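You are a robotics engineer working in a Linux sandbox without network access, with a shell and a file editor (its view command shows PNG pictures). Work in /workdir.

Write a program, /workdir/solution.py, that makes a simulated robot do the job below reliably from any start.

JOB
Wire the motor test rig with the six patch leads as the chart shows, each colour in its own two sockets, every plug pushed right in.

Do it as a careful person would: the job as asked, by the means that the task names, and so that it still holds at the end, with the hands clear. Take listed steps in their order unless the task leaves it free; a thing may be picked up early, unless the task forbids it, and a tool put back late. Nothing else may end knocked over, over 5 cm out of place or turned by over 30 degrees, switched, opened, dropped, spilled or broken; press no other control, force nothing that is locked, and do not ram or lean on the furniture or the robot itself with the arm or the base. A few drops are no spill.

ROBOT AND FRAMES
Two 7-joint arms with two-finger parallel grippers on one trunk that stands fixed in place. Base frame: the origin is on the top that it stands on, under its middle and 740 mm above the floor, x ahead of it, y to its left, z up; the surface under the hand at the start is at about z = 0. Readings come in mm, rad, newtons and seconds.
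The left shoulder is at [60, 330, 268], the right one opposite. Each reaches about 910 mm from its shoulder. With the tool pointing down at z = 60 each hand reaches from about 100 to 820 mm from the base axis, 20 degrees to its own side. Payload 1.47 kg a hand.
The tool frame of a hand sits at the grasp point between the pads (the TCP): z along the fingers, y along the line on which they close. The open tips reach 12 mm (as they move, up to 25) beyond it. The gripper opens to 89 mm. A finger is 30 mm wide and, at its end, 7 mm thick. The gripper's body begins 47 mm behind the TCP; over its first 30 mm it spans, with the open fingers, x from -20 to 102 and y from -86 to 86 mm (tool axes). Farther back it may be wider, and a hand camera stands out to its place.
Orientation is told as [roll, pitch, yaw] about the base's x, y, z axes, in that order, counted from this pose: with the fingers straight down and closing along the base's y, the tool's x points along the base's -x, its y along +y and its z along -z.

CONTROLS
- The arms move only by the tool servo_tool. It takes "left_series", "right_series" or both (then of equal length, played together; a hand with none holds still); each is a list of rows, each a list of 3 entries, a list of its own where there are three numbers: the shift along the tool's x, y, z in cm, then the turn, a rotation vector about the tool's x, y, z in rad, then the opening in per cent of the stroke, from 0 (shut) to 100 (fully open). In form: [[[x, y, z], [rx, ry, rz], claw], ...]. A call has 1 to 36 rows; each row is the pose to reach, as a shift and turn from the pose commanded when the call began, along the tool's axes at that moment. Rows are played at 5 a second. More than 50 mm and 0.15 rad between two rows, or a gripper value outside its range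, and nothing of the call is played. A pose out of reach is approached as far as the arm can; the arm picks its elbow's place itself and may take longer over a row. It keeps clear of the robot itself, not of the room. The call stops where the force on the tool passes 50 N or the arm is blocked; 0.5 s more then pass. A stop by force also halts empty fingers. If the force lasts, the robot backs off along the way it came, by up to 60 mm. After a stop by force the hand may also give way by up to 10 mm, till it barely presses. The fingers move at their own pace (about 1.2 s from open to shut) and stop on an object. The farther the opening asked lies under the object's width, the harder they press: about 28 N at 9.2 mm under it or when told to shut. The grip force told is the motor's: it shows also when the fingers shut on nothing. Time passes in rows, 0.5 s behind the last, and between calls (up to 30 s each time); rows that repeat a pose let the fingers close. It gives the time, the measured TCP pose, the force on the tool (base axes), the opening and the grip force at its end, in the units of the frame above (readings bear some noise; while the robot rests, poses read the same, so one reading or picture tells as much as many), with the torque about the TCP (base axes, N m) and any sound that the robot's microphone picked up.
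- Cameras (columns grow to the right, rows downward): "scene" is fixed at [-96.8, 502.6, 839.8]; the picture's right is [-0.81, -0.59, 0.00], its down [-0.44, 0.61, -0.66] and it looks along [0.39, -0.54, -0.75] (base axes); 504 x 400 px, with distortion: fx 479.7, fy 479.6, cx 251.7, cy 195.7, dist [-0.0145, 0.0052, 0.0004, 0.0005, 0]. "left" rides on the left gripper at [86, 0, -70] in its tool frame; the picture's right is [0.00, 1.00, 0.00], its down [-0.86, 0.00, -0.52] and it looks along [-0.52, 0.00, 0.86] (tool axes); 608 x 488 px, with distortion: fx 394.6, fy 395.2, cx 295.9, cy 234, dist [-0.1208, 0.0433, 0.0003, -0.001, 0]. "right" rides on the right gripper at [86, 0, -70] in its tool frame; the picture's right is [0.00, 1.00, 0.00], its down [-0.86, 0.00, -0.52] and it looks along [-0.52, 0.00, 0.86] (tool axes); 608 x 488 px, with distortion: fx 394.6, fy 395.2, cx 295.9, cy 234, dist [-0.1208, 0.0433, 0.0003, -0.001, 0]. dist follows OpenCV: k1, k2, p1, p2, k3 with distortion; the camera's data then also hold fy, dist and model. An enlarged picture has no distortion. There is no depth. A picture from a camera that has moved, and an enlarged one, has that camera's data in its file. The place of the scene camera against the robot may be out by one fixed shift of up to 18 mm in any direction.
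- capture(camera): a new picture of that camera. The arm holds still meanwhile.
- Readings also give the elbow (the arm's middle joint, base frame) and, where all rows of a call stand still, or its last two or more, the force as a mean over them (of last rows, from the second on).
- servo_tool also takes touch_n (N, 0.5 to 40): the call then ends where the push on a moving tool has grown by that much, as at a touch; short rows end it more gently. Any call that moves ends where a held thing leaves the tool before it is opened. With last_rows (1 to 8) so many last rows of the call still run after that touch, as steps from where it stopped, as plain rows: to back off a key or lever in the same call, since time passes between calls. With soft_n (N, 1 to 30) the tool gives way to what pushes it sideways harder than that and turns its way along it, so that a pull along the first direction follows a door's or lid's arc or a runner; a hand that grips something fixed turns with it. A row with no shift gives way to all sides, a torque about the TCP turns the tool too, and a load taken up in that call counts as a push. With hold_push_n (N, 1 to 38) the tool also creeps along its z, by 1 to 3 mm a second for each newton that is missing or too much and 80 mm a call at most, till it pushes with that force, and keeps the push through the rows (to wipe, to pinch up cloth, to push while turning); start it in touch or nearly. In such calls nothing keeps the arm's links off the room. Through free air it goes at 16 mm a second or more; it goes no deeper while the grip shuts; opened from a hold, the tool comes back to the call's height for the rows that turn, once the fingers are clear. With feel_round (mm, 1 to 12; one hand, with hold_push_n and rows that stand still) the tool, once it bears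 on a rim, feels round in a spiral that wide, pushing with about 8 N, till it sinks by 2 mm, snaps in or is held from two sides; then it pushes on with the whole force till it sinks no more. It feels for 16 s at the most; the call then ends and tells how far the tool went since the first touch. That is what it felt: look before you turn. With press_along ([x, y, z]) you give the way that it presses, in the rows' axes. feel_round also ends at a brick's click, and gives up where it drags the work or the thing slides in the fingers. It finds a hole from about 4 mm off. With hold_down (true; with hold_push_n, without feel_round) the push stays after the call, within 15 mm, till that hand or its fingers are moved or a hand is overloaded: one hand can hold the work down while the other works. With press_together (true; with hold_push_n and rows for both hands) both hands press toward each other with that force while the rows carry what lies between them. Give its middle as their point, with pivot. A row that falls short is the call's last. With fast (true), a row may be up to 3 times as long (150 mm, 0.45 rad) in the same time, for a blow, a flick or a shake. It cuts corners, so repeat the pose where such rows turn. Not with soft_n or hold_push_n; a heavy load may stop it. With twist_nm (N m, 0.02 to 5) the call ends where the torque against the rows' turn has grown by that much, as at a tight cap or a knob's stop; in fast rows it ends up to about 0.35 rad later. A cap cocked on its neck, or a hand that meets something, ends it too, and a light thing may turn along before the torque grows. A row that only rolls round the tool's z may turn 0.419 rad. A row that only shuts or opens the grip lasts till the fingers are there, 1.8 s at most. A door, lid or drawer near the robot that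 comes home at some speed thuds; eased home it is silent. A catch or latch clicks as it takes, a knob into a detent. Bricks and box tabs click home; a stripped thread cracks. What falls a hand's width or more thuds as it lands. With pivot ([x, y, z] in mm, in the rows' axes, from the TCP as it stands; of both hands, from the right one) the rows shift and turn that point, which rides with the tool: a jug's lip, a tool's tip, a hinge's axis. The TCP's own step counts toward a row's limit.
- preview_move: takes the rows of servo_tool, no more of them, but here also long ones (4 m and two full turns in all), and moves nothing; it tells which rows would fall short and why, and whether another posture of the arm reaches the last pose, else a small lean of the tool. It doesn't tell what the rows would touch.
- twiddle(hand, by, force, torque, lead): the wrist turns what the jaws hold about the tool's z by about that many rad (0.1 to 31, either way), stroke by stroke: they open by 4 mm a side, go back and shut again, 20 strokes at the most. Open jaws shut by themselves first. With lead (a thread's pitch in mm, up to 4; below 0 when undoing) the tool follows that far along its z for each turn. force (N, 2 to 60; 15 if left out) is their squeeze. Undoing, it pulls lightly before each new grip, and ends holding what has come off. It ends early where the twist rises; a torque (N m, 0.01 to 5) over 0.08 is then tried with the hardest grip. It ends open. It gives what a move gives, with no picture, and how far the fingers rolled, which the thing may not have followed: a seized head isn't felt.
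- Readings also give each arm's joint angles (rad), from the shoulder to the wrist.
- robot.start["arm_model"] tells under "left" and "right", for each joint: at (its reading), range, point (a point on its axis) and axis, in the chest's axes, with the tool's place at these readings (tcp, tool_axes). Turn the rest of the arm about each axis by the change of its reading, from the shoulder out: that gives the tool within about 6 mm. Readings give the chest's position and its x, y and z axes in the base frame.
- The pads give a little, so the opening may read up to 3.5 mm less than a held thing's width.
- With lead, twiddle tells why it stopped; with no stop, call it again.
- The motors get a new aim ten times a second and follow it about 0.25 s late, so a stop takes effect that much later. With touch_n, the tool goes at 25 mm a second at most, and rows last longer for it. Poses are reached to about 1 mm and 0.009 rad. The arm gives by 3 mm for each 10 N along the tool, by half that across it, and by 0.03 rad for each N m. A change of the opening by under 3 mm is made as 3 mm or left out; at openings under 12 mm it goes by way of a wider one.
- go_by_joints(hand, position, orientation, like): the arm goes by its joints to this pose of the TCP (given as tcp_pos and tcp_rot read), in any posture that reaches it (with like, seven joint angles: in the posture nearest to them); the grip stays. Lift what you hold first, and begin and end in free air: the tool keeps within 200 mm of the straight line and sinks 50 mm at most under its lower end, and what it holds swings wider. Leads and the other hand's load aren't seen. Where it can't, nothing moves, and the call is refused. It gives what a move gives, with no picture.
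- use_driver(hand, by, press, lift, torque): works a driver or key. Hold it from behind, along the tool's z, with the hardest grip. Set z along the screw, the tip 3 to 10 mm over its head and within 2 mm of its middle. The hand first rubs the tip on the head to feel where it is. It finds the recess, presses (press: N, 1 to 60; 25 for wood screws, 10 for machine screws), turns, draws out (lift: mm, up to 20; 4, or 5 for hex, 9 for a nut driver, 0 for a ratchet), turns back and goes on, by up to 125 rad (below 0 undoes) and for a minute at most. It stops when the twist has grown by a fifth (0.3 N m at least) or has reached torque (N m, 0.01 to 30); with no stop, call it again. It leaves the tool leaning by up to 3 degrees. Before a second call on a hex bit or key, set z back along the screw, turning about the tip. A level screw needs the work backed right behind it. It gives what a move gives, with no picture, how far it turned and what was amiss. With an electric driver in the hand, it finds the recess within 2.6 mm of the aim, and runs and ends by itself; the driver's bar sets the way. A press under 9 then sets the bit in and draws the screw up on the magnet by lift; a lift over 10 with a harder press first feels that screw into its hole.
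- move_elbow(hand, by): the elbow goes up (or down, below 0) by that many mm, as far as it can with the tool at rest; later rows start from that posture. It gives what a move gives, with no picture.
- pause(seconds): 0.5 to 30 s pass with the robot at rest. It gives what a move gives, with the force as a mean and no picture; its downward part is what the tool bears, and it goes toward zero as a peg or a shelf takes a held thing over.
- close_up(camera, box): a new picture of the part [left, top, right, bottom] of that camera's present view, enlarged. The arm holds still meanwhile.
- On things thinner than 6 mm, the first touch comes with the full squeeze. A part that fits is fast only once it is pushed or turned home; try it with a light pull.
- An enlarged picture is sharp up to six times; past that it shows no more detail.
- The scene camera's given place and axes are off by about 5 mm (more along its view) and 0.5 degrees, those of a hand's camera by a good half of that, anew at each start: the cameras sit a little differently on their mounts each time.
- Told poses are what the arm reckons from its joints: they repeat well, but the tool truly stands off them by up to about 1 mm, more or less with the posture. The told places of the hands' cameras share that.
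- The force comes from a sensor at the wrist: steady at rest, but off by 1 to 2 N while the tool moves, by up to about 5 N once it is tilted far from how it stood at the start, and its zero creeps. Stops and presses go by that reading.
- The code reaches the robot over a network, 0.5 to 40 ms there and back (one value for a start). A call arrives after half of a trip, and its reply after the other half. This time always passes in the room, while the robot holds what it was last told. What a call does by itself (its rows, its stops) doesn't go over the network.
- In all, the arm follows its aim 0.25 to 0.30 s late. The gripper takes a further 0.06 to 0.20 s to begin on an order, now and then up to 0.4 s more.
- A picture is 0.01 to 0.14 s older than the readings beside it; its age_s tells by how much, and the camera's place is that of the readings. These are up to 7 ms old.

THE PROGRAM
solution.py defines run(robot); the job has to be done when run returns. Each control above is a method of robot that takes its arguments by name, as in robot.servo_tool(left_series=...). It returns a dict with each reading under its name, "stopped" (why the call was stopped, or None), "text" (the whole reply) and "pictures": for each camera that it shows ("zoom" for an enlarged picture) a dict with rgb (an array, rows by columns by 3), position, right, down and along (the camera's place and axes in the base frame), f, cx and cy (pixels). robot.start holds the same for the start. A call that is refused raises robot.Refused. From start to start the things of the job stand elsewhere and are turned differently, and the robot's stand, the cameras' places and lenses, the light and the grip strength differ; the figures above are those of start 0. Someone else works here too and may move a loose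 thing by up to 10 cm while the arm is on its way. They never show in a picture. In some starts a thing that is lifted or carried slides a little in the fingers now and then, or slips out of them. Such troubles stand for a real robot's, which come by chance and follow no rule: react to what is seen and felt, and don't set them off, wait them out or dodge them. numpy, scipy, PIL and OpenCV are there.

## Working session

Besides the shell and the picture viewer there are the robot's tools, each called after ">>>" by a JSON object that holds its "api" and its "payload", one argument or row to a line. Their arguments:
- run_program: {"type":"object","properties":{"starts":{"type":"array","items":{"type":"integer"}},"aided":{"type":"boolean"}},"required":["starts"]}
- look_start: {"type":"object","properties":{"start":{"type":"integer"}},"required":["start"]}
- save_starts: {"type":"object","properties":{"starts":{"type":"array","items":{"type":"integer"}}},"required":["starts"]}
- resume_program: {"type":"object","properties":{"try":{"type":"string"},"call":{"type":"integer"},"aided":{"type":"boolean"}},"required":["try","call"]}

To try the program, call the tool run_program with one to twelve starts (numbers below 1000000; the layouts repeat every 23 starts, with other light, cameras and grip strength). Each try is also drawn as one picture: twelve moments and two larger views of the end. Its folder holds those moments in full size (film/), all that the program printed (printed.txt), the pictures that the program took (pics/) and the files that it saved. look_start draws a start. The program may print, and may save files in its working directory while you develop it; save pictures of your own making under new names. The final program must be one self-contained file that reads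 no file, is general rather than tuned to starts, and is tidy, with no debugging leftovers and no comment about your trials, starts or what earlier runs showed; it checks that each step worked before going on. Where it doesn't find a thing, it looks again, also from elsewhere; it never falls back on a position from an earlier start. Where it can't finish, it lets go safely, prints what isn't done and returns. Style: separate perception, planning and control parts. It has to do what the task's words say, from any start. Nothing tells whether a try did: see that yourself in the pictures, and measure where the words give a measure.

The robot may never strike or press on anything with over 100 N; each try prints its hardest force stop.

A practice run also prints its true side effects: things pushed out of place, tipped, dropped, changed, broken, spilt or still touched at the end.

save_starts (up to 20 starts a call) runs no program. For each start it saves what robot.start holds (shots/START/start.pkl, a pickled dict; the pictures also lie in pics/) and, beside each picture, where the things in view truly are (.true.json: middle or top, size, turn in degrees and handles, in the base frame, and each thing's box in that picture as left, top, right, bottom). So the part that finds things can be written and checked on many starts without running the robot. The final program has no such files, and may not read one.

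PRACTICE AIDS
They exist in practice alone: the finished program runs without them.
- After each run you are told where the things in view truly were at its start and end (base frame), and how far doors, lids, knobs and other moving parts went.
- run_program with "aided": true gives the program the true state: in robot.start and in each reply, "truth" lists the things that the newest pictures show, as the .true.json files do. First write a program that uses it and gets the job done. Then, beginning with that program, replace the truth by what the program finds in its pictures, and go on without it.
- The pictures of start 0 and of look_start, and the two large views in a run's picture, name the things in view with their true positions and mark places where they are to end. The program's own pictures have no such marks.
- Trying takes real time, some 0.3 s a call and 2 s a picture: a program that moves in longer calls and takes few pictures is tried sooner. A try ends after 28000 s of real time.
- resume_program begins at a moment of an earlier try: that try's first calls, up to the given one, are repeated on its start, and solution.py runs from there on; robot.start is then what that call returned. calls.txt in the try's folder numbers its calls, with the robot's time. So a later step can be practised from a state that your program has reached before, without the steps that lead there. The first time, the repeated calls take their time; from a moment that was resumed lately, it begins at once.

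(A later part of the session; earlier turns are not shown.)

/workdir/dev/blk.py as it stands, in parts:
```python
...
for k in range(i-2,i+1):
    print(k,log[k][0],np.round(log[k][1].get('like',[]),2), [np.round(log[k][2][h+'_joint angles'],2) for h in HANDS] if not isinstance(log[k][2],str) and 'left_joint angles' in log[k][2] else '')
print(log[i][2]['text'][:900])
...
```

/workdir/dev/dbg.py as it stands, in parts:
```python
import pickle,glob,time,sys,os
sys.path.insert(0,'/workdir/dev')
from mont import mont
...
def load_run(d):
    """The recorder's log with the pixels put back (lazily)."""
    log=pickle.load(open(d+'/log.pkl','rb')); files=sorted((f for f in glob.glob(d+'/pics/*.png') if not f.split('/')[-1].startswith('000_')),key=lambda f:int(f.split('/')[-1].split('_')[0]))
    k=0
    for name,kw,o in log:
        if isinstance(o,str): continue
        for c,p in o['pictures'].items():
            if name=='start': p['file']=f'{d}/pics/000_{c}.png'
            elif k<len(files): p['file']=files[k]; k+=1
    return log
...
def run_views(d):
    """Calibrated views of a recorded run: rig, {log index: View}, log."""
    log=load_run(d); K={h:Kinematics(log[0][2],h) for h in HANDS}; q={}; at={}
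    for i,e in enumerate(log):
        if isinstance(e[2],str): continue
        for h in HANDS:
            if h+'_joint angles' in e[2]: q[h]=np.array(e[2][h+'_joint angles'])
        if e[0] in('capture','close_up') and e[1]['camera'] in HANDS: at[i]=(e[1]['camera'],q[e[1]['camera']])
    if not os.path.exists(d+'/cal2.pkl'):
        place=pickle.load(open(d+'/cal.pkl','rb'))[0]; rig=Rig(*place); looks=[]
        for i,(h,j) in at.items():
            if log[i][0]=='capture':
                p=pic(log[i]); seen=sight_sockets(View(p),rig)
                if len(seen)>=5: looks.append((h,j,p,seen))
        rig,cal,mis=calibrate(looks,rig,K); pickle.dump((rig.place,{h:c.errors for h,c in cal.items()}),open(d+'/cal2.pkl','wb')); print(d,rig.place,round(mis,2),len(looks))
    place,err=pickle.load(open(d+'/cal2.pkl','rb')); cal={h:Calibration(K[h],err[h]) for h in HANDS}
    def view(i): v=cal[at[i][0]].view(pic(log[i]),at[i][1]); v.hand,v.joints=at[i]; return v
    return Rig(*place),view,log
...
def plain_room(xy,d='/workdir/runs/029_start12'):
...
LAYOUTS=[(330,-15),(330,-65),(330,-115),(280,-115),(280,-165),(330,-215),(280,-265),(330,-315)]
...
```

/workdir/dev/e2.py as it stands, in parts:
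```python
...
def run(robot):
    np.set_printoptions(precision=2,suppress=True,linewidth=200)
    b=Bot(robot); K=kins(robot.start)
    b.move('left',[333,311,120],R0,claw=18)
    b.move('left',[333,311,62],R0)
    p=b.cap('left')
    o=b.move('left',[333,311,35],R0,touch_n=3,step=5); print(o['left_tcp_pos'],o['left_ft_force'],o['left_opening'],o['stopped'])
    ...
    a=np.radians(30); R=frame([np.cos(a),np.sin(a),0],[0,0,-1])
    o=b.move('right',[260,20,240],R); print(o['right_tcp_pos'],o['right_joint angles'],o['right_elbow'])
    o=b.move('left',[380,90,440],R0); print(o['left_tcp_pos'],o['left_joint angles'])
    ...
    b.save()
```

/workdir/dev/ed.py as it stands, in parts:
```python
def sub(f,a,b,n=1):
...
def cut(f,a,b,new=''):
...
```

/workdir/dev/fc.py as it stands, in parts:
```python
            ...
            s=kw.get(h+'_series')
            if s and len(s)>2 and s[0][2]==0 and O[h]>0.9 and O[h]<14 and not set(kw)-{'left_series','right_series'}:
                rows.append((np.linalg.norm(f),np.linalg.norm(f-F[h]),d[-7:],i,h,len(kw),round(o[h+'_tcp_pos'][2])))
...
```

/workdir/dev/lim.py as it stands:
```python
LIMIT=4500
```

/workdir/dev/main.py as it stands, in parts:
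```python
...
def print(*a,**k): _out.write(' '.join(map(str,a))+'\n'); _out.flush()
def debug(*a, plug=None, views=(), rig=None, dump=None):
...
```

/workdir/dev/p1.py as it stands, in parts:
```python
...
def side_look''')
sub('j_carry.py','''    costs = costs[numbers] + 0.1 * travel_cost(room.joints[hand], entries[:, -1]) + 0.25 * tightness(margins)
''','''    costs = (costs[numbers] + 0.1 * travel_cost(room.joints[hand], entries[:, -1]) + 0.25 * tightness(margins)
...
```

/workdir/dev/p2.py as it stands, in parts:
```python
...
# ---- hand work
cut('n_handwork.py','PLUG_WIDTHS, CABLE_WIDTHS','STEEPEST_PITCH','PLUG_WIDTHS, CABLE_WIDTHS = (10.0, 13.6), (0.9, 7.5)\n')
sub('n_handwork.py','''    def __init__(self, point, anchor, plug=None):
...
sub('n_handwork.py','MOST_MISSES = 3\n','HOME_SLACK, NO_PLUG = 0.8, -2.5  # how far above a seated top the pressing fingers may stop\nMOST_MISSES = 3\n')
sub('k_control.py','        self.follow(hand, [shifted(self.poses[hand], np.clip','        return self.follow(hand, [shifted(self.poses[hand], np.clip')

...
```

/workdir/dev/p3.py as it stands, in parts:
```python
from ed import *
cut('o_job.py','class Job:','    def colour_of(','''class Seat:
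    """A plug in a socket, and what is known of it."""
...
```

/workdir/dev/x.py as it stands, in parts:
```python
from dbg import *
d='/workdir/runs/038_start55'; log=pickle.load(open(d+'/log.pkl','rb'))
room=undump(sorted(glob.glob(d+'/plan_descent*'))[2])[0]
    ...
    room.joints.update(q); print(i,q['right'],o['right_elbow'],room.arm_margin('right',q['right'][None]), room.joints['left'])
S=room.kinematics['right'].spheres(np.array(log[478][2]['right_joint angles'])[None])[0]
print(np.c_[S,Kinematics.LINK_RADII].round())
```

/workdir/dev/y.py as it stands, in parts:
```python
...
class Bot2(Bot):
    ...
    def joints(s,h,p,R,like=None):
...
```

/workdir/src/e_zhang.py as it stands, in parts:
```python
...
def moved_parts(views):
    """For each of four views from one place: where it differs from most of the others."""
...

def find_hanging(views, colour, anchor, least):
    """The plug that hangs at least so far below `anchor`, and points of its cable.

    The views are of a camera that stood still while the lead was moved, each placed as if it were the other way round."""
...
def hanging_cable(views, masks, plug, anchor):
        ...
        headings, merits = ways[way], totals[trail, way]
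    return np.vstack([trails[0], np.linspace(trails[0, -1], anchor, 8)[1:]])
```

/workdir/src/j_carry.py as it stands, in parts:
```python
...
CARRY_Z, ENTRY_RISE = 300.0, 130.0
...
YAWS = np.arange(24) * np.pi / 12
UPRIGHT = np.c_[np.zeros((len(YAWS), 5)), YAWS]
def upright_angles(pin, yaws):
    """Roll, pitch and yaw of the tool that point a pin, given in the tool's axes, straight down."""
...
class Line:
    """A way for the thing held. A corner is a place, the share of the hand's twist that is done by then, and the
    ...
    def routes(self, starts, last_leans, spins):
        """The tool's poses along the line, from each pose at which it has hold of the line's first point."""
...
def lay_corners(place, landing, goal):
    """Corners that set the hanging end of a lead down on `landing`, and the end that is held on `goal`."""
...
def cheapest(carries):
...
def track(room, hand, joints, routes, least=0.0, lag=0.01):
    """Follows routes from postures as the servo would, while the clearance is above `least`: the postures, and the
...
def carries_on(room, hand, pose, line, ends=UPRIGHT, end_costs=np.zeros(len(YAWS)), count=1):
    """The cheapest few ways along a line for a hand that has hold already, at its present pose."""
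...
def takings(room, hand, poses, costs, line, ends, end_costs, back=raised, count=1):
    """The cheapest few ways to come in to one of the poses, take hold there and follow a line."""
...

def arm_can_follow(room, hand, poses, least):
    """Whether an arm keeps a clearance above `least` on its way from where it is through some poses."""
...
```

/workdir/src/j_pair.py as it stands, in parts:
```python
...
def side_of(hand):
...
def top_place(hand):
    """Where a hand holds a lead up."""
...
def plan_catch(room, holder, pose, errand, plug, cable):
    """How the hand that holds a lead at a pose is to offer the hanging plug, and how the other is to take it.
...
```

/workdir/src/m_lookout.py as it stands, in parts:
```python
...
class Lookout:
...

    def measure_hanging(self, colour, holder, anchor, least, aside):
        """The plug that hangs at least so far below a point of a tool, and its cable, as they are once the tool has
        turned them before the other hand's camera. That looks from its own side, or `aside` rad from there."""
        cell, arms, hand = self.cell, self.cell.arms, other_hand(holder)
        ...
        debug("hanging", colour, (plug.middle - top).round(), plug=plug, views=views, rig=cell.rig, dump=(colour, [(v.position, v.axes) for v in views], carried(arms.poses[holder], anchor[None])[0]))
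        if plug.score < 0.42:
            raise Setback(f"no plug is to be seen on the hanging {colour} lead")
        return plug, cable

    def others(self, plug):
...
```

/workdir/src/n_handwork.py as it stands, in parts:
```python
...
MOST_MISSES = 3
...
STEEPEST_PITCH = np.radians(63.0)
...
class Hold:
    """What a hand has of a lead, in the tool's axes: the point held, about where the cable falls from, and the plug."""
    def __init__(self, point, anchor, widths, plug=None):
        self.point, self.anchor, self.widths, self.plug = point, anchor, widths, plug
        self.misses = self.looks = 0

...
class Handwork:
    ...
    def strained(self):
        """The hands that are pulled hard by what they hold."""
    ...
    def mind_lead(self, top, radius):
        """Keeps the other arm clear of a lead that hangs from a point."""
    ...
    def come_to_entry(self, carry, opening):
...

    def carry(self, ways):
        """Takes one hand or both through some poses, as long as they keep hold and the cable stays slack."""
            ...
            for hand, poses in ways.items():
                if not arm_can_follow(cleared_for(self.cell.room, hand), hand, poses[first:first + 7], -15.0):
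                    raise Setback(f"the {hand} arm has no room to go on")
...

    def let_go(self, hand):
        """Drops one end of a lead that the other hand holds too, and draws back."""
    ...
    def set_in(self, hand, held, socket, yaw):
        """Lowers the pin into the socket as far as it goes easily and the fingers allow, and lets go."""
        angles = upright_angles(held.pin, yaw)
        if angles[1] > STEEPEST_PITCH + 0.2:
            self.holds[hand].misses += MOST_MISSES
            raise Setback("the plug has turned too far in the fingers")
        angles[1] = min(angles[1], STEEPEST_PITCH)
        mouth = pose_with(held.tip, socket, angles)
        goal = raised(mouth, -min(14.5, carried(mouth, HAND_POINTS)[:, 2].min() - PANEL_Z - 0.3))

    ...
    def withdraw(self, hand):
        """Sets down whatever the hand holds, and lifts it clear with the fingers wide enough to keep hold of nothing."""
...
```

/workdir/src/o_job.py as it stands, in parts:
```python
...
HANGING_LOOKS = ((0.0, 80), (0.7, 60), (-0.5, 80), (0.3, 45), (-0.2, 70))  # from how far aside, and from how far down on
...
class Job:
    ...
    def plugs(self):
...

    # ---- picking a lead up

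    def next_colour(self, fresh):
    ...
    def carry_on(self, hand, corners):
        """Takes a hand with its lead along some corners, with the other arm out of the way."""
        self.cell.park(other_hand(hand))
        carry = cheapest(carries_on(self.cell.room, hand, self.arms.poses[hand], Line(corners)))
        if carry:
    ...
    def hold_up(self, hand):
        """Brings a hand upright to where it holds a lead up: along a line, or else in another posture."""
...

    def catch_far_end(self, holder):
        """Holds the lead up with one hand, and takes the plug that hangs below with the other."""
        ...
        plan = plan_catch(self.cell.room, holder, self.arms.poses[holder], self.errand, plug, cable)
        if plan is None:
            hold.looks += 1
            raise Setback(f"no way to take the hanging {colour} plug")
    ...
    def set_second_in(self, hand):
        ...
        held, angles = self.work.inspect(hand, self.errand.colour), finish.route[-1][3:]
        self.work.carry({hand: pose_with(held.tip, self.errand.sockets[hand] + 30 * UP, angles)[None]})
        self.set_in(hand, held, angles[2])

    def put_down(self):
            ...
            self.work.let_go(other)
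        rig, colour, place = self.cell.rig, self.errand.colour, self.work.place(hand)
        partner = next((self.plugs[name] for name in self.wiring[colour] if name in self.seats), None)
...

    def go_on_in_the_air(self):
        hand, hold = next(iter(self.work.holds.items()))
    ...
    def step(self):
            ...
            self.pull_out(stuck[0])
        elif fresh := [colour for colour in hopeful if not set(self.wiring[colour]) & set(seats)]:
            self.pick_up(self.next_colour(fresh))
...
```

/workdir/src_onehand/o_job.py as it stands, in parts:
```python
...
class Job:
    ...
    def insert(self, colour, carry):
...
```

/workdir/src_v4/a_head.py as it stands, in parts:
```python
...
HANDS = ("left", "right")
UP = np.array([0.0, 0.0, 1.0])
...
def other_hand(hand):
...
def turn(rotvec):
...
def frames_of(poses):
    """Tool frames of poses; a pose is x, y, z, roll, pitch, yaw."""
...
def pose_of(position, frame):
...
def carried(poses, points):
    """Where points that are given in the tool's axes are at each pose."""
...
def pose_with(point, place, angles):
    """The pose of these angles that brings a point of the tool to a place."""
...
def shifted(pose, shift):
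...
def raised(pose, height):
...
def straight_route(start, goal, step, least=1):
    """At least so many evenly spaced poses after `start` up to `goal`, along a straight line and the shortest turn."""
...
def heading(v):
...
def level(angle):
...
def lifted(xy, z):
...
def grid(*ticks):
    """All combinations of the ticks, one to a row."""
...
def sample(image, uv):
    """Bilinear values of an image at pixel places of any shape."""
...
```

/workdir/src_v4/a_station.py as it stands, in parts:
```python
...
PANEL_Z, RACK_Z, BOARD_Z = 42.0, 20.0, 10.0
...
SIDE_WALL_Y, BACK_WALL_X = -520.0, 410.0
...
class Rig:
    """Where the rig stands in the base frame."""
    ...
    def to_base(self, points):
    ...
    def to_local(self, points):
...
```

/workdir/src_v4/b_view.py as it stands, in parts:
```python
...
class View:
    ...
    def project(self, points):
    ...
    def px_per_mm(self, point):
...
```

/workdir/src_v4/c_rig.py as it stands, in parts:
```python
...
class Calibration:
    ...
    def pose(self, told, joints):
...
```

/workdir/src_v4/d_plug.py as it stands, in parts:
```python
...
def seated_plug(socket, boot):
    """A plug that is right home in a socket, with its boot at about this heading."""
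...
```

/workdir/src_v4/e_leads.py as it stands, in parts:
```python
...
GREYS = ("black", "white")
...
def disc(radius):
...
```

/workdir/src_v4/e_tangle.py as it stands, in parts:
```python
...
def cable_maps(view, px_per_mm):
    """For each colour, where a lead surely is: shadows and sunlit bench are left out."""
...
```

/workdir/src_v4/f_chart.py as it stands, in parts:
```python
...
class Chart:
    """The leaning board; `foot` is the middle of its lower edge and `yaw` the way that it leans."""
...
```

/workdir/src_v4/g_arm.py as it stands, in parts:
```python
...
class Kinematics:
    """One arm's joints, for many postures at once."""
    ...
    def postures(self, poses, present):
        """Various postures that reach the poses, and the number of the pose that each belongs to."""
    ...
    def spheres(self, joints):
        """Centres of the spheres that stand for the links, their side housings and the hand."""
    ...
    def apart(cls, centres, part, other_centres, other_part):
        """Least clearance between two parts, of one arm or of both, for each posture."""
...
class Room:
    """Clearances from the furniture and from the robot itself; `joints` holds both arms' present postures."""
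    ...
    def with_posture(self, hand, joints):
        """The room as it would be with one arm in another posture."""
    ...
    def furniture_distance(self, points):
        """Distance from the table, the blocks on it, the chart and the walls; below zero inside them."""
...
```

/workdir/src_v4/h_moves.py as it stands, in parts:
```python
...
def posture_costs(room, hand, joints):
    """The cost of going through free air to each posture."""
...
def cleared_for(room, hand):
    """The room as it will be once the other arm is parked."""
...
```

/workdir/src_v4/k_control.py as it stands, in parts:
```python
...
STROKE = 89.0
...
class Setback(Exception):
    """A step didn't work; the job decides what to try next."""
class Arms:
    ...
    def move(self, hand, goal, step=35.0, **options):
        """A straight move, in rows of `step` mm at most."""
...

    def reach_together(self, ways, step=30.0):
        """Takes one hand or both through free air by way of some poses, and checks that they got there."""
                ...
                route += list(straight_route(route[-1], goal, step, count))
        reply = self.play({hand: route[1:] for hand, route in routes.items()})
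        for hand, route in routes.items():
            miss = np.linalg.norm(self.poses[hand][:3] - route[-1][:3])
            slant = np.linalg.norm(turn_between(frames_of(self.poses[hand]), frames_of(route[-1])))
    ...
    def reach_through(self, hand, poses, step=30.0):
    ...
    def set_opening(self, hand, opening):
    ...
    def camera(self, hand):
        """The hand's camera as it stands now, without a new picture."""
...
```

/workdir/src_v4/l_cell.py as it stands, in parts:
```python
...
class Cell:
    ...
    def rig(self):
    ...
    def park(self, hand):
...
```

```bash
cd /workdir; cp -r src src_v5; cd dev; cat > /tmp/e1.py <<'EOF'
from ed import *
open('/workdir/src/e_zhang.py','a').write('''
def find_passenger(views, colours, plug):
    """Another lead that has been lifted along with the one whose plug hangs there: its colour and points of it, or None."""
    points = plug.middle + grid(*[np.arange(-70, 71, 3.5)] * 2, np.arange(-80, 81, 5))
    shown = {colour: np.ones(len(points), bool) for colour in sorted(colours, key=GREYS.count)}
    for view, moved in zip(views, moved_parts(views)):
        scale = view.px_per_mm(plug.middle)
        maps, uv = cable_maps(view, scale), view.project(points)
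        for colour in shown:
            shown[colour] &= sample(cv2.dilate(cv2.erode(moved * maps[colour], disc(scale)), disc(7 * scale)), uv) > 0.5
    return next(((colour, points[where]) for colour, where in shown.items() if where.sum() > 110), None)
''')
sub('e_zhang.py','''    return np.vstack([trails[0], np.linspace(trails[0, -1], anchor, 8)[1:]])

def find''','''    return np.vstack([trails[0], np.linspace(trails[0, -1], anchor, 8)[1:]])


def find''') if '[1:]])\n\ndef find' in open('/workdir/src/e_zhang.py').read() else None

sub('m_lookout.py','''    def measure_hanging(self, colour, holder, anchor, least, aside):
        """The plug that hangs at least so far below a point of a tool, and its cable, as they are once the tool has
        turned them before the other hand's camera. That looks from its own side, or `aside` rad from there."""''',
'''    def measure_hanging(self, colour, holder, anchor, least, aside, suspects):
        """The plug that hangs at least so far below a point of a tool, its cable, and any of the suspected leads that
        hangs there too, as they are once the tool has turned them before the other hand's camera. That looks from its
        own side, or `aside` rad from there."""''')
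sub('m_lookout.py','''        if plug.score < 0.42:
            raise Setback(f"no plug is to be seen on the hanging {colour} lead")
        return plug, cable
''','''        return plug, cable, find_passenger(views, suspects, plug) if plug.score > 0.25 else None
''')

sub('k_control.py','''    def reach_together(self, ways, step=30.0):''','''    def reach_together(self, ways, step=30.0, **options):''')
sub('k_control.py','''for hand, route in routes.items()})
        for hand, route in routes.items():
            miss''','''for hand, route in routes.items()}, **options)
        for hand, route in routes.items():
            miss''')

open('/workdir/src/j_pair.py','a').write('''

def plan_shedding(room, holder, pose, plug, passenger):
    """How the other hand is to come in level below a hanging plug, shut on the points of a passenger there and draw
    it off to its own side, and how the holder is then to go the other way. Returns both carries, or None."""
    offsets, depth = passenger - plug.middle, 55.0
    if offsets[:, 2].max() > 45 and offsets[:, 2].min() > -depth:
        return None
    place = lifted(passenger[np.linalg.norm((offsets + depth * UP) * [1, 1, 4], axis=1).argmin()], plug.middle[2] - depth)
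    hand, aside = other_hand(holder), level(side_of(holder) * np.pi / 2)
    poses = pose_with(np.zeros(3), place, grid([0.0], [1.4, -1.4], YAWS))
    line = Line([(place, 0, 1, 0), (place - 90 * aside, 0, 1, 0), (lifted(place - 215 * aside, CARRY_Z), 1, 0, 0)])
    ends = np.tile(UPRIGHT[::2], (len(poses), 1, 1))
    taking = cheapest(takings(room, hand, poses, 3.0 * (1 - frames_of(poses)[:, :, 2] @ aside), line, ends,
                              np.zeros(ends.shape[:2]), drawn_back))
    parting = cheapest(carries_on(room, holder, pose, Line([(pose[:3], 0, 1, 0), (pose[:3] + 215 * aside, 1, 1, 0)])))
    return taking and parting and (taking, parting)
''')

sub('n_handwork.py','''        self.misses = self.looks = 0''','''        self.misses = self.looks = self.sheddings = 0''')
sub('n_handwork.py','''    def let_go(self, hand):''','''    def pull_apart(self, taking, parting):
        """Shuts a wide open hand on a lead that hangs from the one in the other hand, and draws the two apart."""
        hand = taking.hand
        self.come_to_entry(taking, STROKE)
        self.arms.reach_through(hand, taking.route[:1], 20.0)
        self.arms.set_opening(hand, 0.0)
        debug("shed", self.arms.openings[hand], taking.route[0], round(taking.cost, 1), round(parting.cost, 1))
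        self.holds[hand] = Hold(np.zeros(3), np.zeros(3), (-np.inf, np.inf))
        with contextlib.suppress(Setback):
            for carry in (taking, parting):
                self.arms.reach_together({carry.hand: carry.route[1:]}, 25.0, touch_n=15.0)
        debug("apart", *self.arms.forces.values(), *self.arms.openings.values())
        if self.strained():
            self.let_go(hand)
            raise Setback("the two leads don't come apart")

    def let_go(self, hand):''')

sub('o_job.py','''        """Takes a hand with its lead along some corners, with the other arm out of the way."""
        self.cell.park(other_hand(hand))
''','''        """Takes a hand with its lead along some corners, with the other arm out of the way if that is free."""
        if other_hand(hand) not in self.work.holds:
            self.cell.park(other_hand(hand))
''')
cut('o_job.py','''    def catch_far_end(self, holder):''','''        if plan is None:
            hold.looks += 1''','''    def lay_down(self, hand, colour):
        """Lays the lead that hangs from a hand on a rack."""
        place = self.work.place(hand)
        racks = [self.cell.rig.to_base([[35 + x, y, RACK_Z], [35 - x, y, RACK_Z]]) for y in (304, -304) for x in (60, -60)]
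        try:
            self.work.mind_lead(place, 60.0)
            any(self.carry_on(hand, lay_corners(place, *ends)) for ends in racks[::int(side_of(hand))])
        finally:
            self.lookout.hints[colour] = self.work.place(hand)[None]
            self.work.withdraw(hand)

    def shed(self, holder, plug, colour, points):
        """Takes off a lead that has been lifted along, and lays it down; tells whether it could be got at.
        If not, the hands are to change over, which turns the leads upside down."""
        hold = self.work.holds[holder]
        hold.sheddings += 1
        plan = hold.sheddings <= 2 and plan_shedding(self.cell.room, holder, self.arms.poses[holder], plug, points)
        debug("passenger", colour, len(points), (points - plug.middle)[:, 2].min(), (points - plug.middle)[:, 2].max(), bool(plan))
        if not plan:
            hold.misses = max(hold.misses, MOST_MISSES)
            return False
        hold.looks = 0
        self.work.mind_lead(plug.middle + 60 * UP, 30.0)
        self.work.pull_apart(*plan)
        self.lay_down(other_hand(holder), colour)
        return True

    def catch_far_end(self, holder):
        """Holds the lead up with one hand, and takes the plug that hangs below with the other.

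        A white passenger is looked for only after trouble, as moving shadows on the chart look much like one."""
        work, colour, hold = self.work, self.errand.colour, self.work.holds[holder]
        aside, least = HANGING_LOOKS[hold.looks]
        hold.looks += 1
        self.hold_up(holder)
        work.mind_lead(carried(self.arms.poses[holder], hold.anchor[None])[0], 75.0)
        suspects = [c for c in self.loose_colours() if c != colour and (c != "white" or self.airs > 3)]
        plug, cable, passenger = self.lookout.measure_hanging(colour, holder, hold.anchor, least, aside, suspects)
        if passenger and self.shed(holder, plug, *passenger):
            return
        if plug.score < 0.42:
            raise Setback(f"no plug is to be seen on the hanging {colour} lead")
        plan = plan_catch(self.cell.room, holder, self.arms.poses[holder], self.errand, plug, cable)
''')
cut('o_job.py','''        rig, colour, place = self.cell.rig, self.errand.colour, self.work.place(hand)''','''    def go_on_in_the_air''','''        colour = self.errand.colour
        partner = next((self.plugs[name] for name in self.wiring[colour] if name in self.seats), None)
        if partner is None:
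            self.lay_down(hand, colour)
            return
        self.lookout.hints[colour] = self.work.place(hand)[None]
        nearer = 25 * level(heading(partner.origin - self.work.place(hand)))
        self.arms.move(hand, shifted(self.arms.poses[hand], nearer), 10.0, touch_n=8.0)
        self.work.withdraw(hand)

''')
sub('o_job.py','''    # ---- picking a lead up
''','''    def loose_colours(self):
        return [colour for colour, names in self.wiring.items() if not set(names) & set(self.seats)]

    # ---- picking a lead up
''')
sub('o_job.py','''[colour for colour in hopeful if not set(self.wiring[colour]) & set(seats)]''','''[colour for colour in self.loose_colours() if colour in hopeful]''')
EOF
cp /tmp/e1.py e1.py; python3 e1.py; rm e1.py; cd ..; tail -18 src/e_zhang.py | head -8; dev/mk.sh dev/main.py dev/lim.py
cd dev; cat > t2.py <<'EOF'
from dbg import *
import time
rng=np.random.default_rng(0)
for xy in LAYOUTS:
    for holder in HANDS:
        room=plain_room(xy); hand=other_hand(holder)
        poses=pose_with(np.zeros(3),top_place(holder),UPRIGHT[::3,3:])
        j,n=room.kinematics[holder].postures(poses,room.joints[holder]); c=posture_costs(room,holder,j)+0.2*j[:,6]**2+rng.uniform(0,2,len(j)); k=c.argmin()
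        room.joints[holder]=j[k]; pose=poses[n[k]]
        plug=seated_plug(top_place(holder)-rng.uniform(100,160)*UP+rng.normal(size=3)*15,0.)
        pts=plug.middle+rng.normal(size=(50,3))*8-60*UP
        t=time.time(); p=plan_shedding(room,holder,pose,plug,pts)
        out=''
        if p:
            r2=room.with_posture(hand,p[0].postures[-1]).with_posture(holder,p[1].postures[-1]); place=p[0].route[-1][:3]
            racks=[room.rig.to_base([[35 + x, y, RACK_Z], [35 - x, y, RACK_Z]]) for y in (304, -304) for x in (60, -60)][::int(side_of(hand))]
            out=[ (lambda c: c and round(c.cost,1))(cheapest(carries_on(r2,hand,p[0].route[-1],Line(lay_corners(place,*e))))) for e in racks]
        print(xy,holder,p and (round(p[0].cost,1),round(p[1].cost,1),p[0].route[0]),out,round(time.time()-t,1))
EOF
python3 t2.py 2>&1 | sed 's/np.float64//g'
```

```text
        totals = merits[:, None] + shown ** 2 - 1.0 * (1 - headings @ ways.T) ** 2 + 0.1 * toward
        totals -= 3.0 * (segment_distance(ahead, plug.top, plug.tip) < BODY_RADIUS + 3)
        trail, way = np.unravel_index(np.argsort(-totals.ravel())[:40], totals.shape)
        trails = np.concatenate([trails[trail], ahead[trail, way][:, None]], 1)
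        headings, merits = ways[way], totals[trail, way]
    return np.vstack([trails[0], np.linspace(trails[0, -1], anchor, 8)[1:]])


built
(330, -15) left ((0.3), (0.0), array([328.95,  -2.95, 281.58,  -0.  ,  -1.4 ,   1.57])) [(1.2), (0.5), None, None] 1.3
(330, -15) right ((0.3), (0.2), array([338.73,  -0.7 , 263.61,   0.  ,  -1.4 ,  -1.57])) [(0.4), (1.0), None, None] 1.2
(330, -65) left ((0.5), (0.0), array([337.72,  21.36, 258.46,  -0.  ,  -1.4 ,   1.57])) [(1.0), (0.5), None, None] 1.2
(330, -65) right ((0.4), (0.0), array([342.86, -36.51, 301.04,   0.  ,  -1.4 ,  -1.57])) [(0.1), (0.7), None, None] 1.1
(330, -115) left ((0.2), (0.0), array([350.06,  11.44, 258.44,  -0.  ,  -1.4 ,   1.57])) [(0.4), (0.2), None, None] 1.2
(330, -115) right ((0.3), (0.0), array([342.88,  20.07, 265.49,   0.  ,  -1.4 ,  -1.57])) [(0.0), (0.1), None, None] 1.8
(280, -115) left ((0.9), (0.0), array([351.15,  29.89, 270.44,  -0.  ,  -1.4 ,   1.57])) [None, (2.9), None, None] 1.8
(280, -115) right ((0.4), (0.0), array([354.78, -39.68, 249.17,   0.  ,  -1.4 ,  -1.57])) [(0.5), (1.8), None, None] 1.2
(280, -165) left ((0.2), (0.0), array([333.19,  27.93, 261.62,  -0.  ,  -1.4 ,   1.57])) [None, (0.7), None, None] 1.1
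(280, -165) right ((0.3), (0.0), array([346.31, -21.44, 266.45,   0.  ,  -1.4 ,  -1.57])) [(0.0), (0.3), None, None] 1.1
(330, -215) left ((0.2), (0.0), array([363.76,  14.98, 295.76,  -0.  ,  -1.4 ,   1.57])) [(0.2), (0.0), (1.7), None] 1.2
(330, -215) right ((0.3), (0.0), array([341.58, -15.26, 285.85,   0.  ,  -1.4 ,  -1.57])) [(0.0), (0.0), None, None] 1.0
(280, -265) left ((0.3), (0.0), array([355.64,  10.71, 270.15,  -0.  ,  -1.4 ,   1.57])) [(0.6), (0.0), (0.0), (1.3)] 1.1
(280, -265) right ((0.3), (0.0), array([350.3 , -23.1 , 260.31,   0.  ,  -1.4 ,  -1.57])) [(0.0), (0.0), None, None] 1.1
(330, -315) left ((0.8), (0.0), array([345.26,  28.08, 280.48,  -0.  ,  -1.4 ,   1.57])) [(0.3), (0.1), (0.1), (0.1)] 1.5
(330, -315) right ((0.3), (0.0), array([344.2 , -30.3 , 263.61,   0.  ,  -1.4 ,  -1.57])) [(0.0), (0.0), None, None] 1.2
```

```bash
cd /workdir; grep -n "blocked" runs/03[78]_*/dbg.txt | cut -c1-250; grep -B6 -A3 "blocked" runs/038_start55/dbg.txt | cut -c1-200; sed -n 140,219p src/g_arm.py
```

```text
runs/038_start55/dbg.txt:71:Setback: the right hand fell 29 mm and 0.48 rad short: stopped in row 4 (right hand): the arm was blocked (forearm on something outside); the commanded pose is now the measured one
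[435 730s] depth 6.2 of 14.5 
[445 738s] stood 12.7 
[447 741s] IN green OUT B 
[464 762s] press 0.1 
[465 763s] SEATED OUT B 5 
[476 785s] inspect 3.6 [19.48 -6.11] d019 at [ -30.3 -134.1  113.7] tilt 42 boot -42 score 0.65
Setback: the right hand fell 29 mm and 0.48 rad short: stopped in row 4 (right hand): the arm was blocked (forearm on something outside); the commanded pose is now the measured one
[488 804s] search green (-59,-128,49)0.65 [] 
[497 813s] standing green d020 at [-81.8 -51.8  51.1] tilt 2 boot -1 score 0.70
[497 813s] grasps [0.27 0.38 0.39] 0 
    LEAD_HEIGHT = 25.0

    def __init__(self, rig, kinematics, joints):
        self.rig, self.kinematics, self.joints = rig, kinematics, joints
        self.lead = None  # the room taken by a lead that hangs from a hand: two ends and a radius
        self.refused = {hand: [] for hand in HANDS}  # postures that the robot wouldn't go to
        self.chart = Chart(rig.to_base([135.0, 0.0, 0.0]), rig.place[2], half_width=290.0)
        self.columns = {hand: [(lifted(k.shoulder, 0), k.shoulder, 50), (lifted(k.shoulder, -50),) * 2 + (82,)]
                        for hand, k in kinematics.items()}

    def with_posture(self, hand, joints):
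        """The room as it would be with one arm in another posture."""
        room = copy.copy(self)
        room.joints = {**self.joints, hand: joints}
        return room

    def furniture_distance(self, points):
        """Distance from the table, the blocks on it, the chart and the walls; below zero inside them."""
        local = self.rig.to_local(points)
        x, y, z = local[..., 0], local[..., 1], local[..., 2]
        distance = np.minimum.reduce([z, y - SIDE_WALL_Y, BACK_WALL_X - x, self.chart.distance(points)])
        for x0, x1, y0, y1, top in BLOCKS:
            block = corner_distance(np.maximum(x0 - x, x - x1), np.maximum(y0 - y, y - y1), z - top)
            distance = np.minimum(distance, block)
        return distance

    def stand_distance(self, points, hands=HANDS):
        """Distance from the robot's post and the arms' columns."""
        capsules = self.POST + [capsule for hand in hands for capsule in self.columns[hand]]
        return np.min([segment_distance(points, np.array(a, float), np.array(b, float)) - r for a, b, r in capsules], 0)

    def is_open_ground(self, eye, point):
        """Whether a point is one where a lead can lie, with neither the chart nor the robot's stand before it."""
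        local = self.rig.to_local(point)
        sight = np.linspace(point, eye, 80)
        return bool(not within(TRAY, local) and not within(NEIGHBOURS[0], local) and not within(MOTOR, local, -6)
                    and SIDE_WALL_Y < local[1] and local[0] < BACK_WALL_X and self.stand_distance(sight).min() > 0
                    and not self.chart.hides(eye, point))

    def arm_margin(self, hand, joints, with_hand=False):
        """Least clearance of each posture; the leads, and the hand against the furniture, count only if asked.

        With the elbow behind and the wrist above the shoulder the robot doesn't keep to a posture; that counts too."""
        arm, other = self.kinematics[hand], other_hand(hand)
        centres, radii = arm.spheres(joints), arm.LINK_RADII
        fixed = np.minimum(self.furniture_distance(centres), self.stand_distance(centres, [other]))
        fixed[:, 8:] = np.minimum(fixed[:, 8:], self.stand_distance(centres[:, 8:], [hand]))
        fixed[:, arm.HAND] += -self.LEAD_HEIGHT if with_hand else np.inf
        if with_hand and self.lead:
            fixed = np.minimum(fixed, segment_distance(centres, *self.lead[:2]) - self.lead[2])
        elevation = np.arcsin(unit(centres[:, arm.WRIST] - arm.shoulder)[:, 2])
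        beside = self.kinematics[other].spheres(self.joints[other][None])
        return np.minimum.reduce([
            (fixed - radii).min(1), arm.joint_margin(joints), 250 * np.maximum(joints[:, 1] + 0.9, 0.92 - elevation),
            arm.apart(centres, arm.WRIST_AND_HAND, centres, arm.UPPER_ARM),
            arm.apart(centres, arm.HAND, centres, arm.FOREARM), arm.apart(centres, arm.WHOLE, beside, arm.SHOULDER) - 62,
            arm.apart(centres, arm.WHOLE, beside, arm.WHOLE) - (25 if with_hand else 15)])

    def refusal_costs(self, hand, joints):
        """The cost of postures that are like one that the robot has refused."""
        return 6.0 * sum(np.abs(joints - refused)[:, :6].max(1) < 0.4 for refused in self.refused[hand])

    def arms_apart(self, postures):
        """Clearance between the arms; `postures` holds as many for the one hand as for the other."""
        left, right = (self.kinematics[hand].spheres(postures[hand]) for hand in HANDS)
        return Kinematics.apart(left, Kinematics.WHOLE, right, Kinematics.WHOLE)

    def robot_hides(self, hand, joints, eyes, points):
        """For each posture of an arm and its camera's place: which of the points lie behind a part of the robot."""
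        arm, other = self.kinematics[hand], other_hand(hand)
        still = list(zip(self.kinematics[other].spheres(self.joints[other][None])[0], arm.LINK_RADII))
        for a, b, radius in self.POST + [column[0] for column in self.columns.values()]:
            count = int(np.linalg.norm(np.subtract(b, a)) / radius) + 2
            still += [(centre, radius) for centre in np.linspace(a, b, count)]
        centres = np.concatenate([arm.spheres(joints)[:, :12], np.tile([c for c, _ in still], (len(joints), 1, 1))], 1)
        radii = np.r_[arm.LINK_RADII[:12], [r for _, r in still]]
        sights, offsets = points - eyes[:, None], centres - eyes[:, None]
        along = np.clip(unit(sights) @ offsets.swapaxes(1, 2), 0, np.linalg.norm(sights, axis=-1, keepdims=True))
        beside = (offsets ** 2).sum(-1)[:, None] - 2 * along * (unit(sights) @ offsets.swapaxes(1, 2)) + along ** 2
        return (beside < radii ** 2).any(-1)
```

```bash
cd /workdir/dev; cat > /tmp/w.py <<'EOF'
import sys; sys.path.insert(0,'/workdir/dev')
from dbg import *
d='/workdir/runs/038_start55'; rig,view,log=run_views(d); K={h:Kinematics(log[0][2],h) for h in HANDS}
room=Room(rig,K,{h:np.array(log[0][2][h+'_joint angles']) for h in HANDS}); room.chart=Chart(rig.to_base([147.,0,0]),0)
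def wall(j): return (rig.to_local(K['right'].spheres(j))[...,1]-SIDE_WALL_Y-Kinematics.LINK_RADII).min(-1)
for i in range(464,482):
    n,kw,o=log[i]
    if isinstance(o,str) or 'right_joint angles' not in o: continue
    j=np.array(o['right_joint angles'])[None]; print(i,n,list(kw)[:1],wall(j).round(),j[0],o['right_tcp_rot'],o['stopped'] and o['stopped'][:30], o['right_ft_force'])
    if o['stopped']:
        p=log[i-1][2]; k=i-1
        while 'right_joint angles' not in log[k][2]: k-=1
        p=log[k][2]; pose=np.r_[p['right_tcp_pos'],p['right_tcp_rot']]; F=frames_of(pose)
        route=np.array([pose_of(pose[:3]+F@np.array(r[0])*10,F@turn(np.array(r[1]))) for r in kw['right_series']])
        room.joints['left']=np.array(p['left_joint angles'])
        post,m=track(room,'right',np.array(p['right_joint angles'])[None],np.repeat(route,2,0)[None],-100,0.05); print(wall(post[0]).round(),m)
# least wall clearance over all runs
for d in sorted(glob.glob('/workdir/runs/03[78]_start*')):
    log=pickle.load(open(d+'/log.pkl','rb')); rig=Rig(*pickle.load(open(d+'/cal2.pkl','rb'))[0]); K={h:Kinematics(log[0][2],h) for h in HANDS}
    j=np.array([e[2]['right_joint angles'] for e in log if not isinstance(e[2],str) and 'right_joint angles' in e[2]]); w=wall(j)
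    print(d[-11:],rig.place[:2].round(),np.sort(w)[[0,3,10,30]].round(),end=' | ')
EOF
python3 /tmp/w.py
```

```text
464 servo_tool ['left_series'] [188.] [-1.56 -0.09  1.86  2.3   0.38  1.22  0.6 ] [0.082, -0.443, 2.606] None [1.1, -0.6, -1.5]
465 servo_tool ['left_series'] [188.] [-1.56 -0.1   1.86  2.3   0.38  1.22  0.6 ] [0.082, -0.443, 2.606] None [1.1, -0.5, -1.4]
466 go_by_joints ['hand'] [188.] [-1.56 -0.09  1.86  2.3   0.38  1.22  0.6 ] [0.082, -0.443, 2.606] None [1.3, -0.4, -1.8]
467 servo_tool ['right_series'] [73.] [-1.74  0.38  2.32  2.54 -0.26  1.11  1.83] [0.232, -0.019, 2.098] None [0.3, 0.3, -1.8]
468 servo_tool ['right_series'] [90.] [-1.89  0.37  2.62  2.66 -0.48  1.11  2.63] [0.002, 0.347, 1.573] None [-0.3, 1.1, -1.5]
469 servo_tool ['right_series'] [46.] [-1.85  0.55  2.64  2.76 -0.65  1.11  2.31] [0.002, 0.349, 2.068] None [-0.1, 0.2, -1.6]
470 go_by_joints ['hand'] [46.] [-1.85  0.55  2.64  2.76 -0.65  1.11  2.31] [0.002, 0.349, 2.066] None [-0.1, 0.3, -1.4]
471 go_by_joints ['hand'] [46.] [-1.85  0.55  2.64  2.76 -0.65  1.11  2.31] [0.002, 0.349, 2.066] None [-0.1, 0.4, -1.4]
472 go_by_joints ['hand'] [46.] [-1.85  0.55  2.64  2.76 -0.65  1.11  2.31] [0.002, 0.349, 2.066] None [-0.3, 0.4, -1.4]
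473 pause ['seconds'] [46.] [-1.85  0.55  2.64  2.76 -0.65  1.11  2.31] [0.004, 0.349, 2.066] None [-0.2, 0.3, -1.6]
475 go_by_joints ['hand'] [47.] [-1.85  0.55  2.64  2.76 -0.65  1.11  2.31] [0.004, 0.349, 2.066] None [-0.5, 0.5, -1.6]
476 go_by_joints ['hand'] [47.] [-1.85  0.55  2.64  2.76 -0.65  1.11  2.31] [0.002, 0.349, 2.066] None [-0.4, 0.6, -1.6]
477 servo_tool ['right_series'] [104.] [-1.88  0.3   2.57  2.64 -0.48  1.06  2.6 ] [0.004, 0.353, 1.574] None [-0.1, 0.9, -1.1]
478 servo_tool ['right_series'] [2.] [-1.76  0.64  2.24  2.77 -0.7   1.    2.61] [-0.002, 0.096, 1.58] stopped in row 4 (right hand): [-0.1, 0.2, -1.0]
[ 75.  75.  48.  48.  23.  23.   2.   2. -15. -15. -29. -29. -40. -40. -37. -37.] [-40.4]
479 servo_tool ['right_series'] [9.] [-1.71  0.63  2.28  2.77 -0.66  0.99  2.67] [-0.004, 0.096, 1.581] None [-0.2, 0.1, -1.2]
480 servo_tool ['right_series'] [24.] [-1.68  0.56  2.21  2.8  -0.69  0.89  2.68] [-0.004, 0.096, 1.581] stopped in row 7 (right hand): [0.1, 0.2, 0.3]
[11. 11. 14. 14. 17. 17. 20. 20. 24. 24. 28. 28. 31. 31. 36. 36.] [11.45]
481 servo_tool ['right_series'] [24.] [-1.68  0.56  2.21  2.8  -0.69  0.89  2.68] [-0.002, 0.096, 1.581] None [-0.1, 0.4, -1.1]
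037_start25 [330. -15.] [ 8. 17. 41. 47.] | 037_start29 [ 330. -115.] [23. 35. 43. 56.] | 037_start30 [329. -15.] [29. 35. 49. 66.] | 037_start31 [329. -15.] [25. 28. 46. 52.] | 037_start35 [ 281. -264.] [29. 30. 36. 75.] | 037_start36 [330. -15.] [20. 21. 34. 50.] | 037_start39 [ 280. -265.] [28. 29. 64. 86.] | 037_start40 [ 330. -115.] [18. 28. 44. 57.] | 037_start42 [330. -15.] [ 5. 12. 41. 48.] | 037_start44 [ 330. -115.] [11. 12. 33. 50.] | 037_start45 [ 329. -215.] [28. 34. 44. 64.] | 037_start46 [330. -15.] [28. 28. 38. 47.] | 038_start47 [330. -15.] [17. 28. 43. 48.] | 038_start49 [330. -65.] [ 0. 24. 31. 42.] | 038_start50 [330. -15.] [17. 21. 38. 45.] | 038_start51 [329. -15.] [24. 36. 47. 47.] | 038_start55 [330. -65.] [-1.  9. 36. 62.] | 038_start56 [ 279. -115.] [ 5.  6. 47. 61.] | 038_start57 [ 330. -115.] [ 8.  9. 29. 51.] | 038_start60 [ 330. -315.] [ 7.  7. 48. 73.] | 038_start61 [ 281. -265.] [ 5.  6. 68. 72.] | 038_start62 [ 280. -265.] [29. 30. 61. 91.] | 038_start64 [ 330. -214.] [ 5.  6. 45. 65.] | 038_start66 [ 280. -165.] [-5. 30. 37. 48.] | 
```

```bash
cd /workdir/dev; grep -n "HAND\b.*=\|FOREARM.*=" ../src/g_arm.py | head -4; cat > e1.py <<'EOF'
from ed import *
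cut('j_carry.py','def arm_can_follow','','''def arm_can_follow(room, hand, poses):
    """Whether an arm gets from the first of some poses, where it is, through the others without touching anything.
    The clearance from the robot itself, which that minds too, may run a little short."""
    route = np.vstack([straight_route(a, b, 45.0) for a, b in itertools.pairwise(poses)])
    postures, margins = track(room, hand, room.joints[hand][None], np.repeat(route, 2, 0)[None], -15.0, 0.05)
    links = room.kinematics[hand].spheres(np.vstack([room.joints[hand], postures[0]]))
    gaps = np.delete(room.furniture_distance(links) - Kinematics.LINK_RADII, Kinematics.HAND, 1).min(1)
    return margins[0] > -15.0 and gaps.min() > min(gaps[0] - 1, 3.0)
''')
sub('n_handwork.py','''                if not arm_can_follow(cleared_for(self.cell.room, hand), hand, poses[first:first + 7], -15.0):''',
'''                if not arm_can_follow(cleared_for(self.cell.room, hand), hand, [self.arms.poses[hand], *poses[first:first + 7]]):''')
sub('o_job.py','''        self.work.carry({hand: pose_with(held.tip, self.errand.sockets[hand] + 30 * UP, angles)[None]})
''','''        if held.pin @ hold.plug.pin < np.cos(0.45):  # it has turned so far in the fingers that the plan doesn't hold
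            hold.plug = held
            return
        self.work.carry({hand: pose_with(held.tip, self.errand.sockets[hand] + 30 * UP, angles)[None]})
''')
EOF
python3 e1.py; rm e1.py; grep -h "] inspect [0-9]" ../runs/03[78]_*/dbg.txt | sed 's/.*tilt \([0-9]*\).*/\1/' | sort -n | awk '{a[int($1/10)*10]++} END{for(k in a) print k, a[k]}' | sort -n; grep -n "arm_can_follow" ../src/*.py
cat > /tmp/w2.py <<'EOF'
import sys; sys.path.insert(0,'/workdir/dev')
from dbg import *
for d in sorted(glob.glob('/workdir/runs/038_start*'))[:6]:
    log=pickle.load(open(d+'/log.pkl','rb')); rig=Rig(*pickle.load(open(d+'/cal2.pkl','rb'))[0]); K={h:Kinematics(log[0][2],h) for h in HANDS}
    room=Room(rig,K,{}); room.chart=Chart(rig.to_base([147.,0,0]),0)
    for h in HANDS:
        j=np.array([e[2][h+'_joint angles'] for e in log if e[0]=='servo_tool' and not isinstance(e[2],str) and h+'_series' in e[1]])
        g=np.delete(room.furniture_distance(K[h].spheres(j))-Kinematics.LINK_RADII,Kinematics.HAND,1); k=np.argsort(g.min(1))[[0,3,10,30]]
        print(d[-11:],h,g.min(1)[k].round(),g.argmin(1)[k])
EOF
python3 /tmp/w2.py
```

```text
108:    SHOULDER, UPPER_ARM, FOREARM, WRIST, WHOLE = slice(0, 1), slice(0, 5), slice(8, 10), 12, slice(None)
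109:    WRIST_AND_HAND, TOOL, HAND = slice(-10, None), slice(-8, None), slice(-6, None)
187:        fixed[:, arm.HAND] += -self.LEAD_HEIGHT if with_hand else np.inf
0 170
10 16
20 2
30 4
40 6
50 5
../src/j_carry.py:216:def arm_can_follow(room, hand, poses):
../src/n_handwork.py:126:                if not arm_can_follow(cleared_for(self.cell.room, hand), hand, [self.arms.poses[hand], *poses[first:first + 7]]):
038_start47 left [15. 30. 39. 71.] [13 14 14 13]
038_start47 right [24. 43. 59. 83.] [ 6  7 11 13]
038_start49 left [10. 12. 27. 76.] [13 13 13 13]
038_start49 right [24. 33. 42. 66.] [7 6 7 6]
038_start50 left [  8.  34.  60. 107.] [13 13 14 14]
038_start50 right [ 9. 18. 32. 45.] [13  4  6  7]
038_start51 left [ 49.  55.  58. 109.] [13 13 13 13]
038_start51 right [32. 34. 49. 80.] [14 14  6  7]
038_start55 left [  0.  11.  94. 112.] [13 13 14 14]
038_start55 right [-5. -1. 24. 46.] [13  6  6  6]
038_start56 left [18. 34. 55. 75.] [14 13  8 13]
038_start56 right [12. 14. 17. 59.] [13 13 13 14]
```

```bash
cd /workdir; for f in runs/03[78]_*/dbg.txt; do grep -A5 -E "\] inspect [0-9].*tilt ([2-9][0-9]) " $f | grep -E "inspect|IN |Setback" | sed -E 's/.*inspect.*(tilt [0-9]+).*score (.*)/\n\1 \2:/; s/\[[0-9]+ [0-9]+s\]//' | cut -c1-60 | tr '\n' ' ' | sed 's/ tilt/\ntilt/g'; done; echo
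```

```text
tilt 48 0.42: Setback: the right hand fell 4 mm and 0.01 rad short: None 
tilt 47 0.41: Setback: the right hand fell 5 mm and 0.01 rad short: None 
tilt 50 0.40: Setback: the right hand fell 4 mm and 0.02 rad short: None Setback: the right hand fell 4 mm and 0.01 rad short: None 
tilt 51 0.39: Setback: the right hand fell 5 mm and 0.02 rad short: None 
tilt 51 0.42: Setback: the right hand fell 5 mm and 0.02 rad short: None Setback: the right hand fell 4 mm and 0.02 rad short: None 
tilt 51 0.40: Setback: the right hand fell 4 mm and 0.01 rad short: None 
tilt 47 0.37:  IN yellow OUT  Setback: there is no plug in OUT 
tilt 56 0.33:  IN green MINUS  
tilt 30 0.55:  IN blue OUT A  
tilt 31 0.57:  IN white SPEED  
tilt 37 0.46:  IN black 0 V  
tilt 23 0.60:  IN black GROUND  
tilt 28 0.54:  IN blue PLUS  
tilt 38 0.70:  IN yellow POWER  
tilt 42 0.65: Setback: the right hand fell 29 mm and 0.48 rad short: stopp 
tilt 40 0.42: Setback: the pin didn't go into the socket 
tilt 43 0.73:  IN green MINUS  
```

```bash
cd /workdir/dev; cat > e1.py <<'EOF'
from ed import *
sub('o_job.py','''        if held.pin @ hold.plug.pin < np.cos(0.45):  # it has turned so far in the fingers that the plan doesn't hold
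            hold.plug = held
            return
''','')
sub('j_carry.py','''    gaps = np.delete(room.furniture_distance(links) - Kinematics.LINK_RADII, Kinematics.HAND, 1).min(1)''',
'''    gaps = (room.furniture_distance(links) - Kinematics.LINK_RADII)[:, :Kinematics.WRIST].min(1)''')
sub('n_handwork.py','''                if not arm_can_follow(cleared_for(self.cell.room, hand), hand, [self.arms.poses[hand], *poses[first:first + 7]]):''',
'''                if not self.has_room(hand, poses[first:first + 7]):''')
sub('n_handwork.py','''    def carry(self, ways):''','''    def has_room(self, hand, poses):
        return arm_can_follow(cleared_for(self.cell.room, hand), hand, [self.arms.poses[hand], *poses])

    def carry(self, ways):''')
sub('n_handwork.py','''        angles = upright_angles(held.pin, yaw)
        if angles[1] > STEEPEST_PITCH + 0.2:
            self.holds[hand].misses += MOST_MISSES
            raise Setback("the plug has turned too far in the fingers")
        angles[1] = min(angles[1], STEEPEST_PITCH)
        mouth = pose_with(held.tip, socket, angles)
''','''        roll, pitch, _ = upright_angles(held.pin, yaw)
        mouth = pose_with(held.tip, socket, [roll, min(pitch, STEEPEST_PITCH), yaw])
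        if pitch > STEEPEST_PITCH + 0.2 or not self.has_room(hand, [raised(mouth, 12.0), mouth]):
            self.holds[hand].misses += MOST_MISSES
            raise Setback("the plug has turned too far in the fingers")
''')
EOF
python3 e1.py; rm e1.py; cd ..; sed -i 's/LIMIT=.*/LIMIT=3600/' dev/lim.py; dev/mk.sh dev/main.py dev/lim.py
```

```text
built
```

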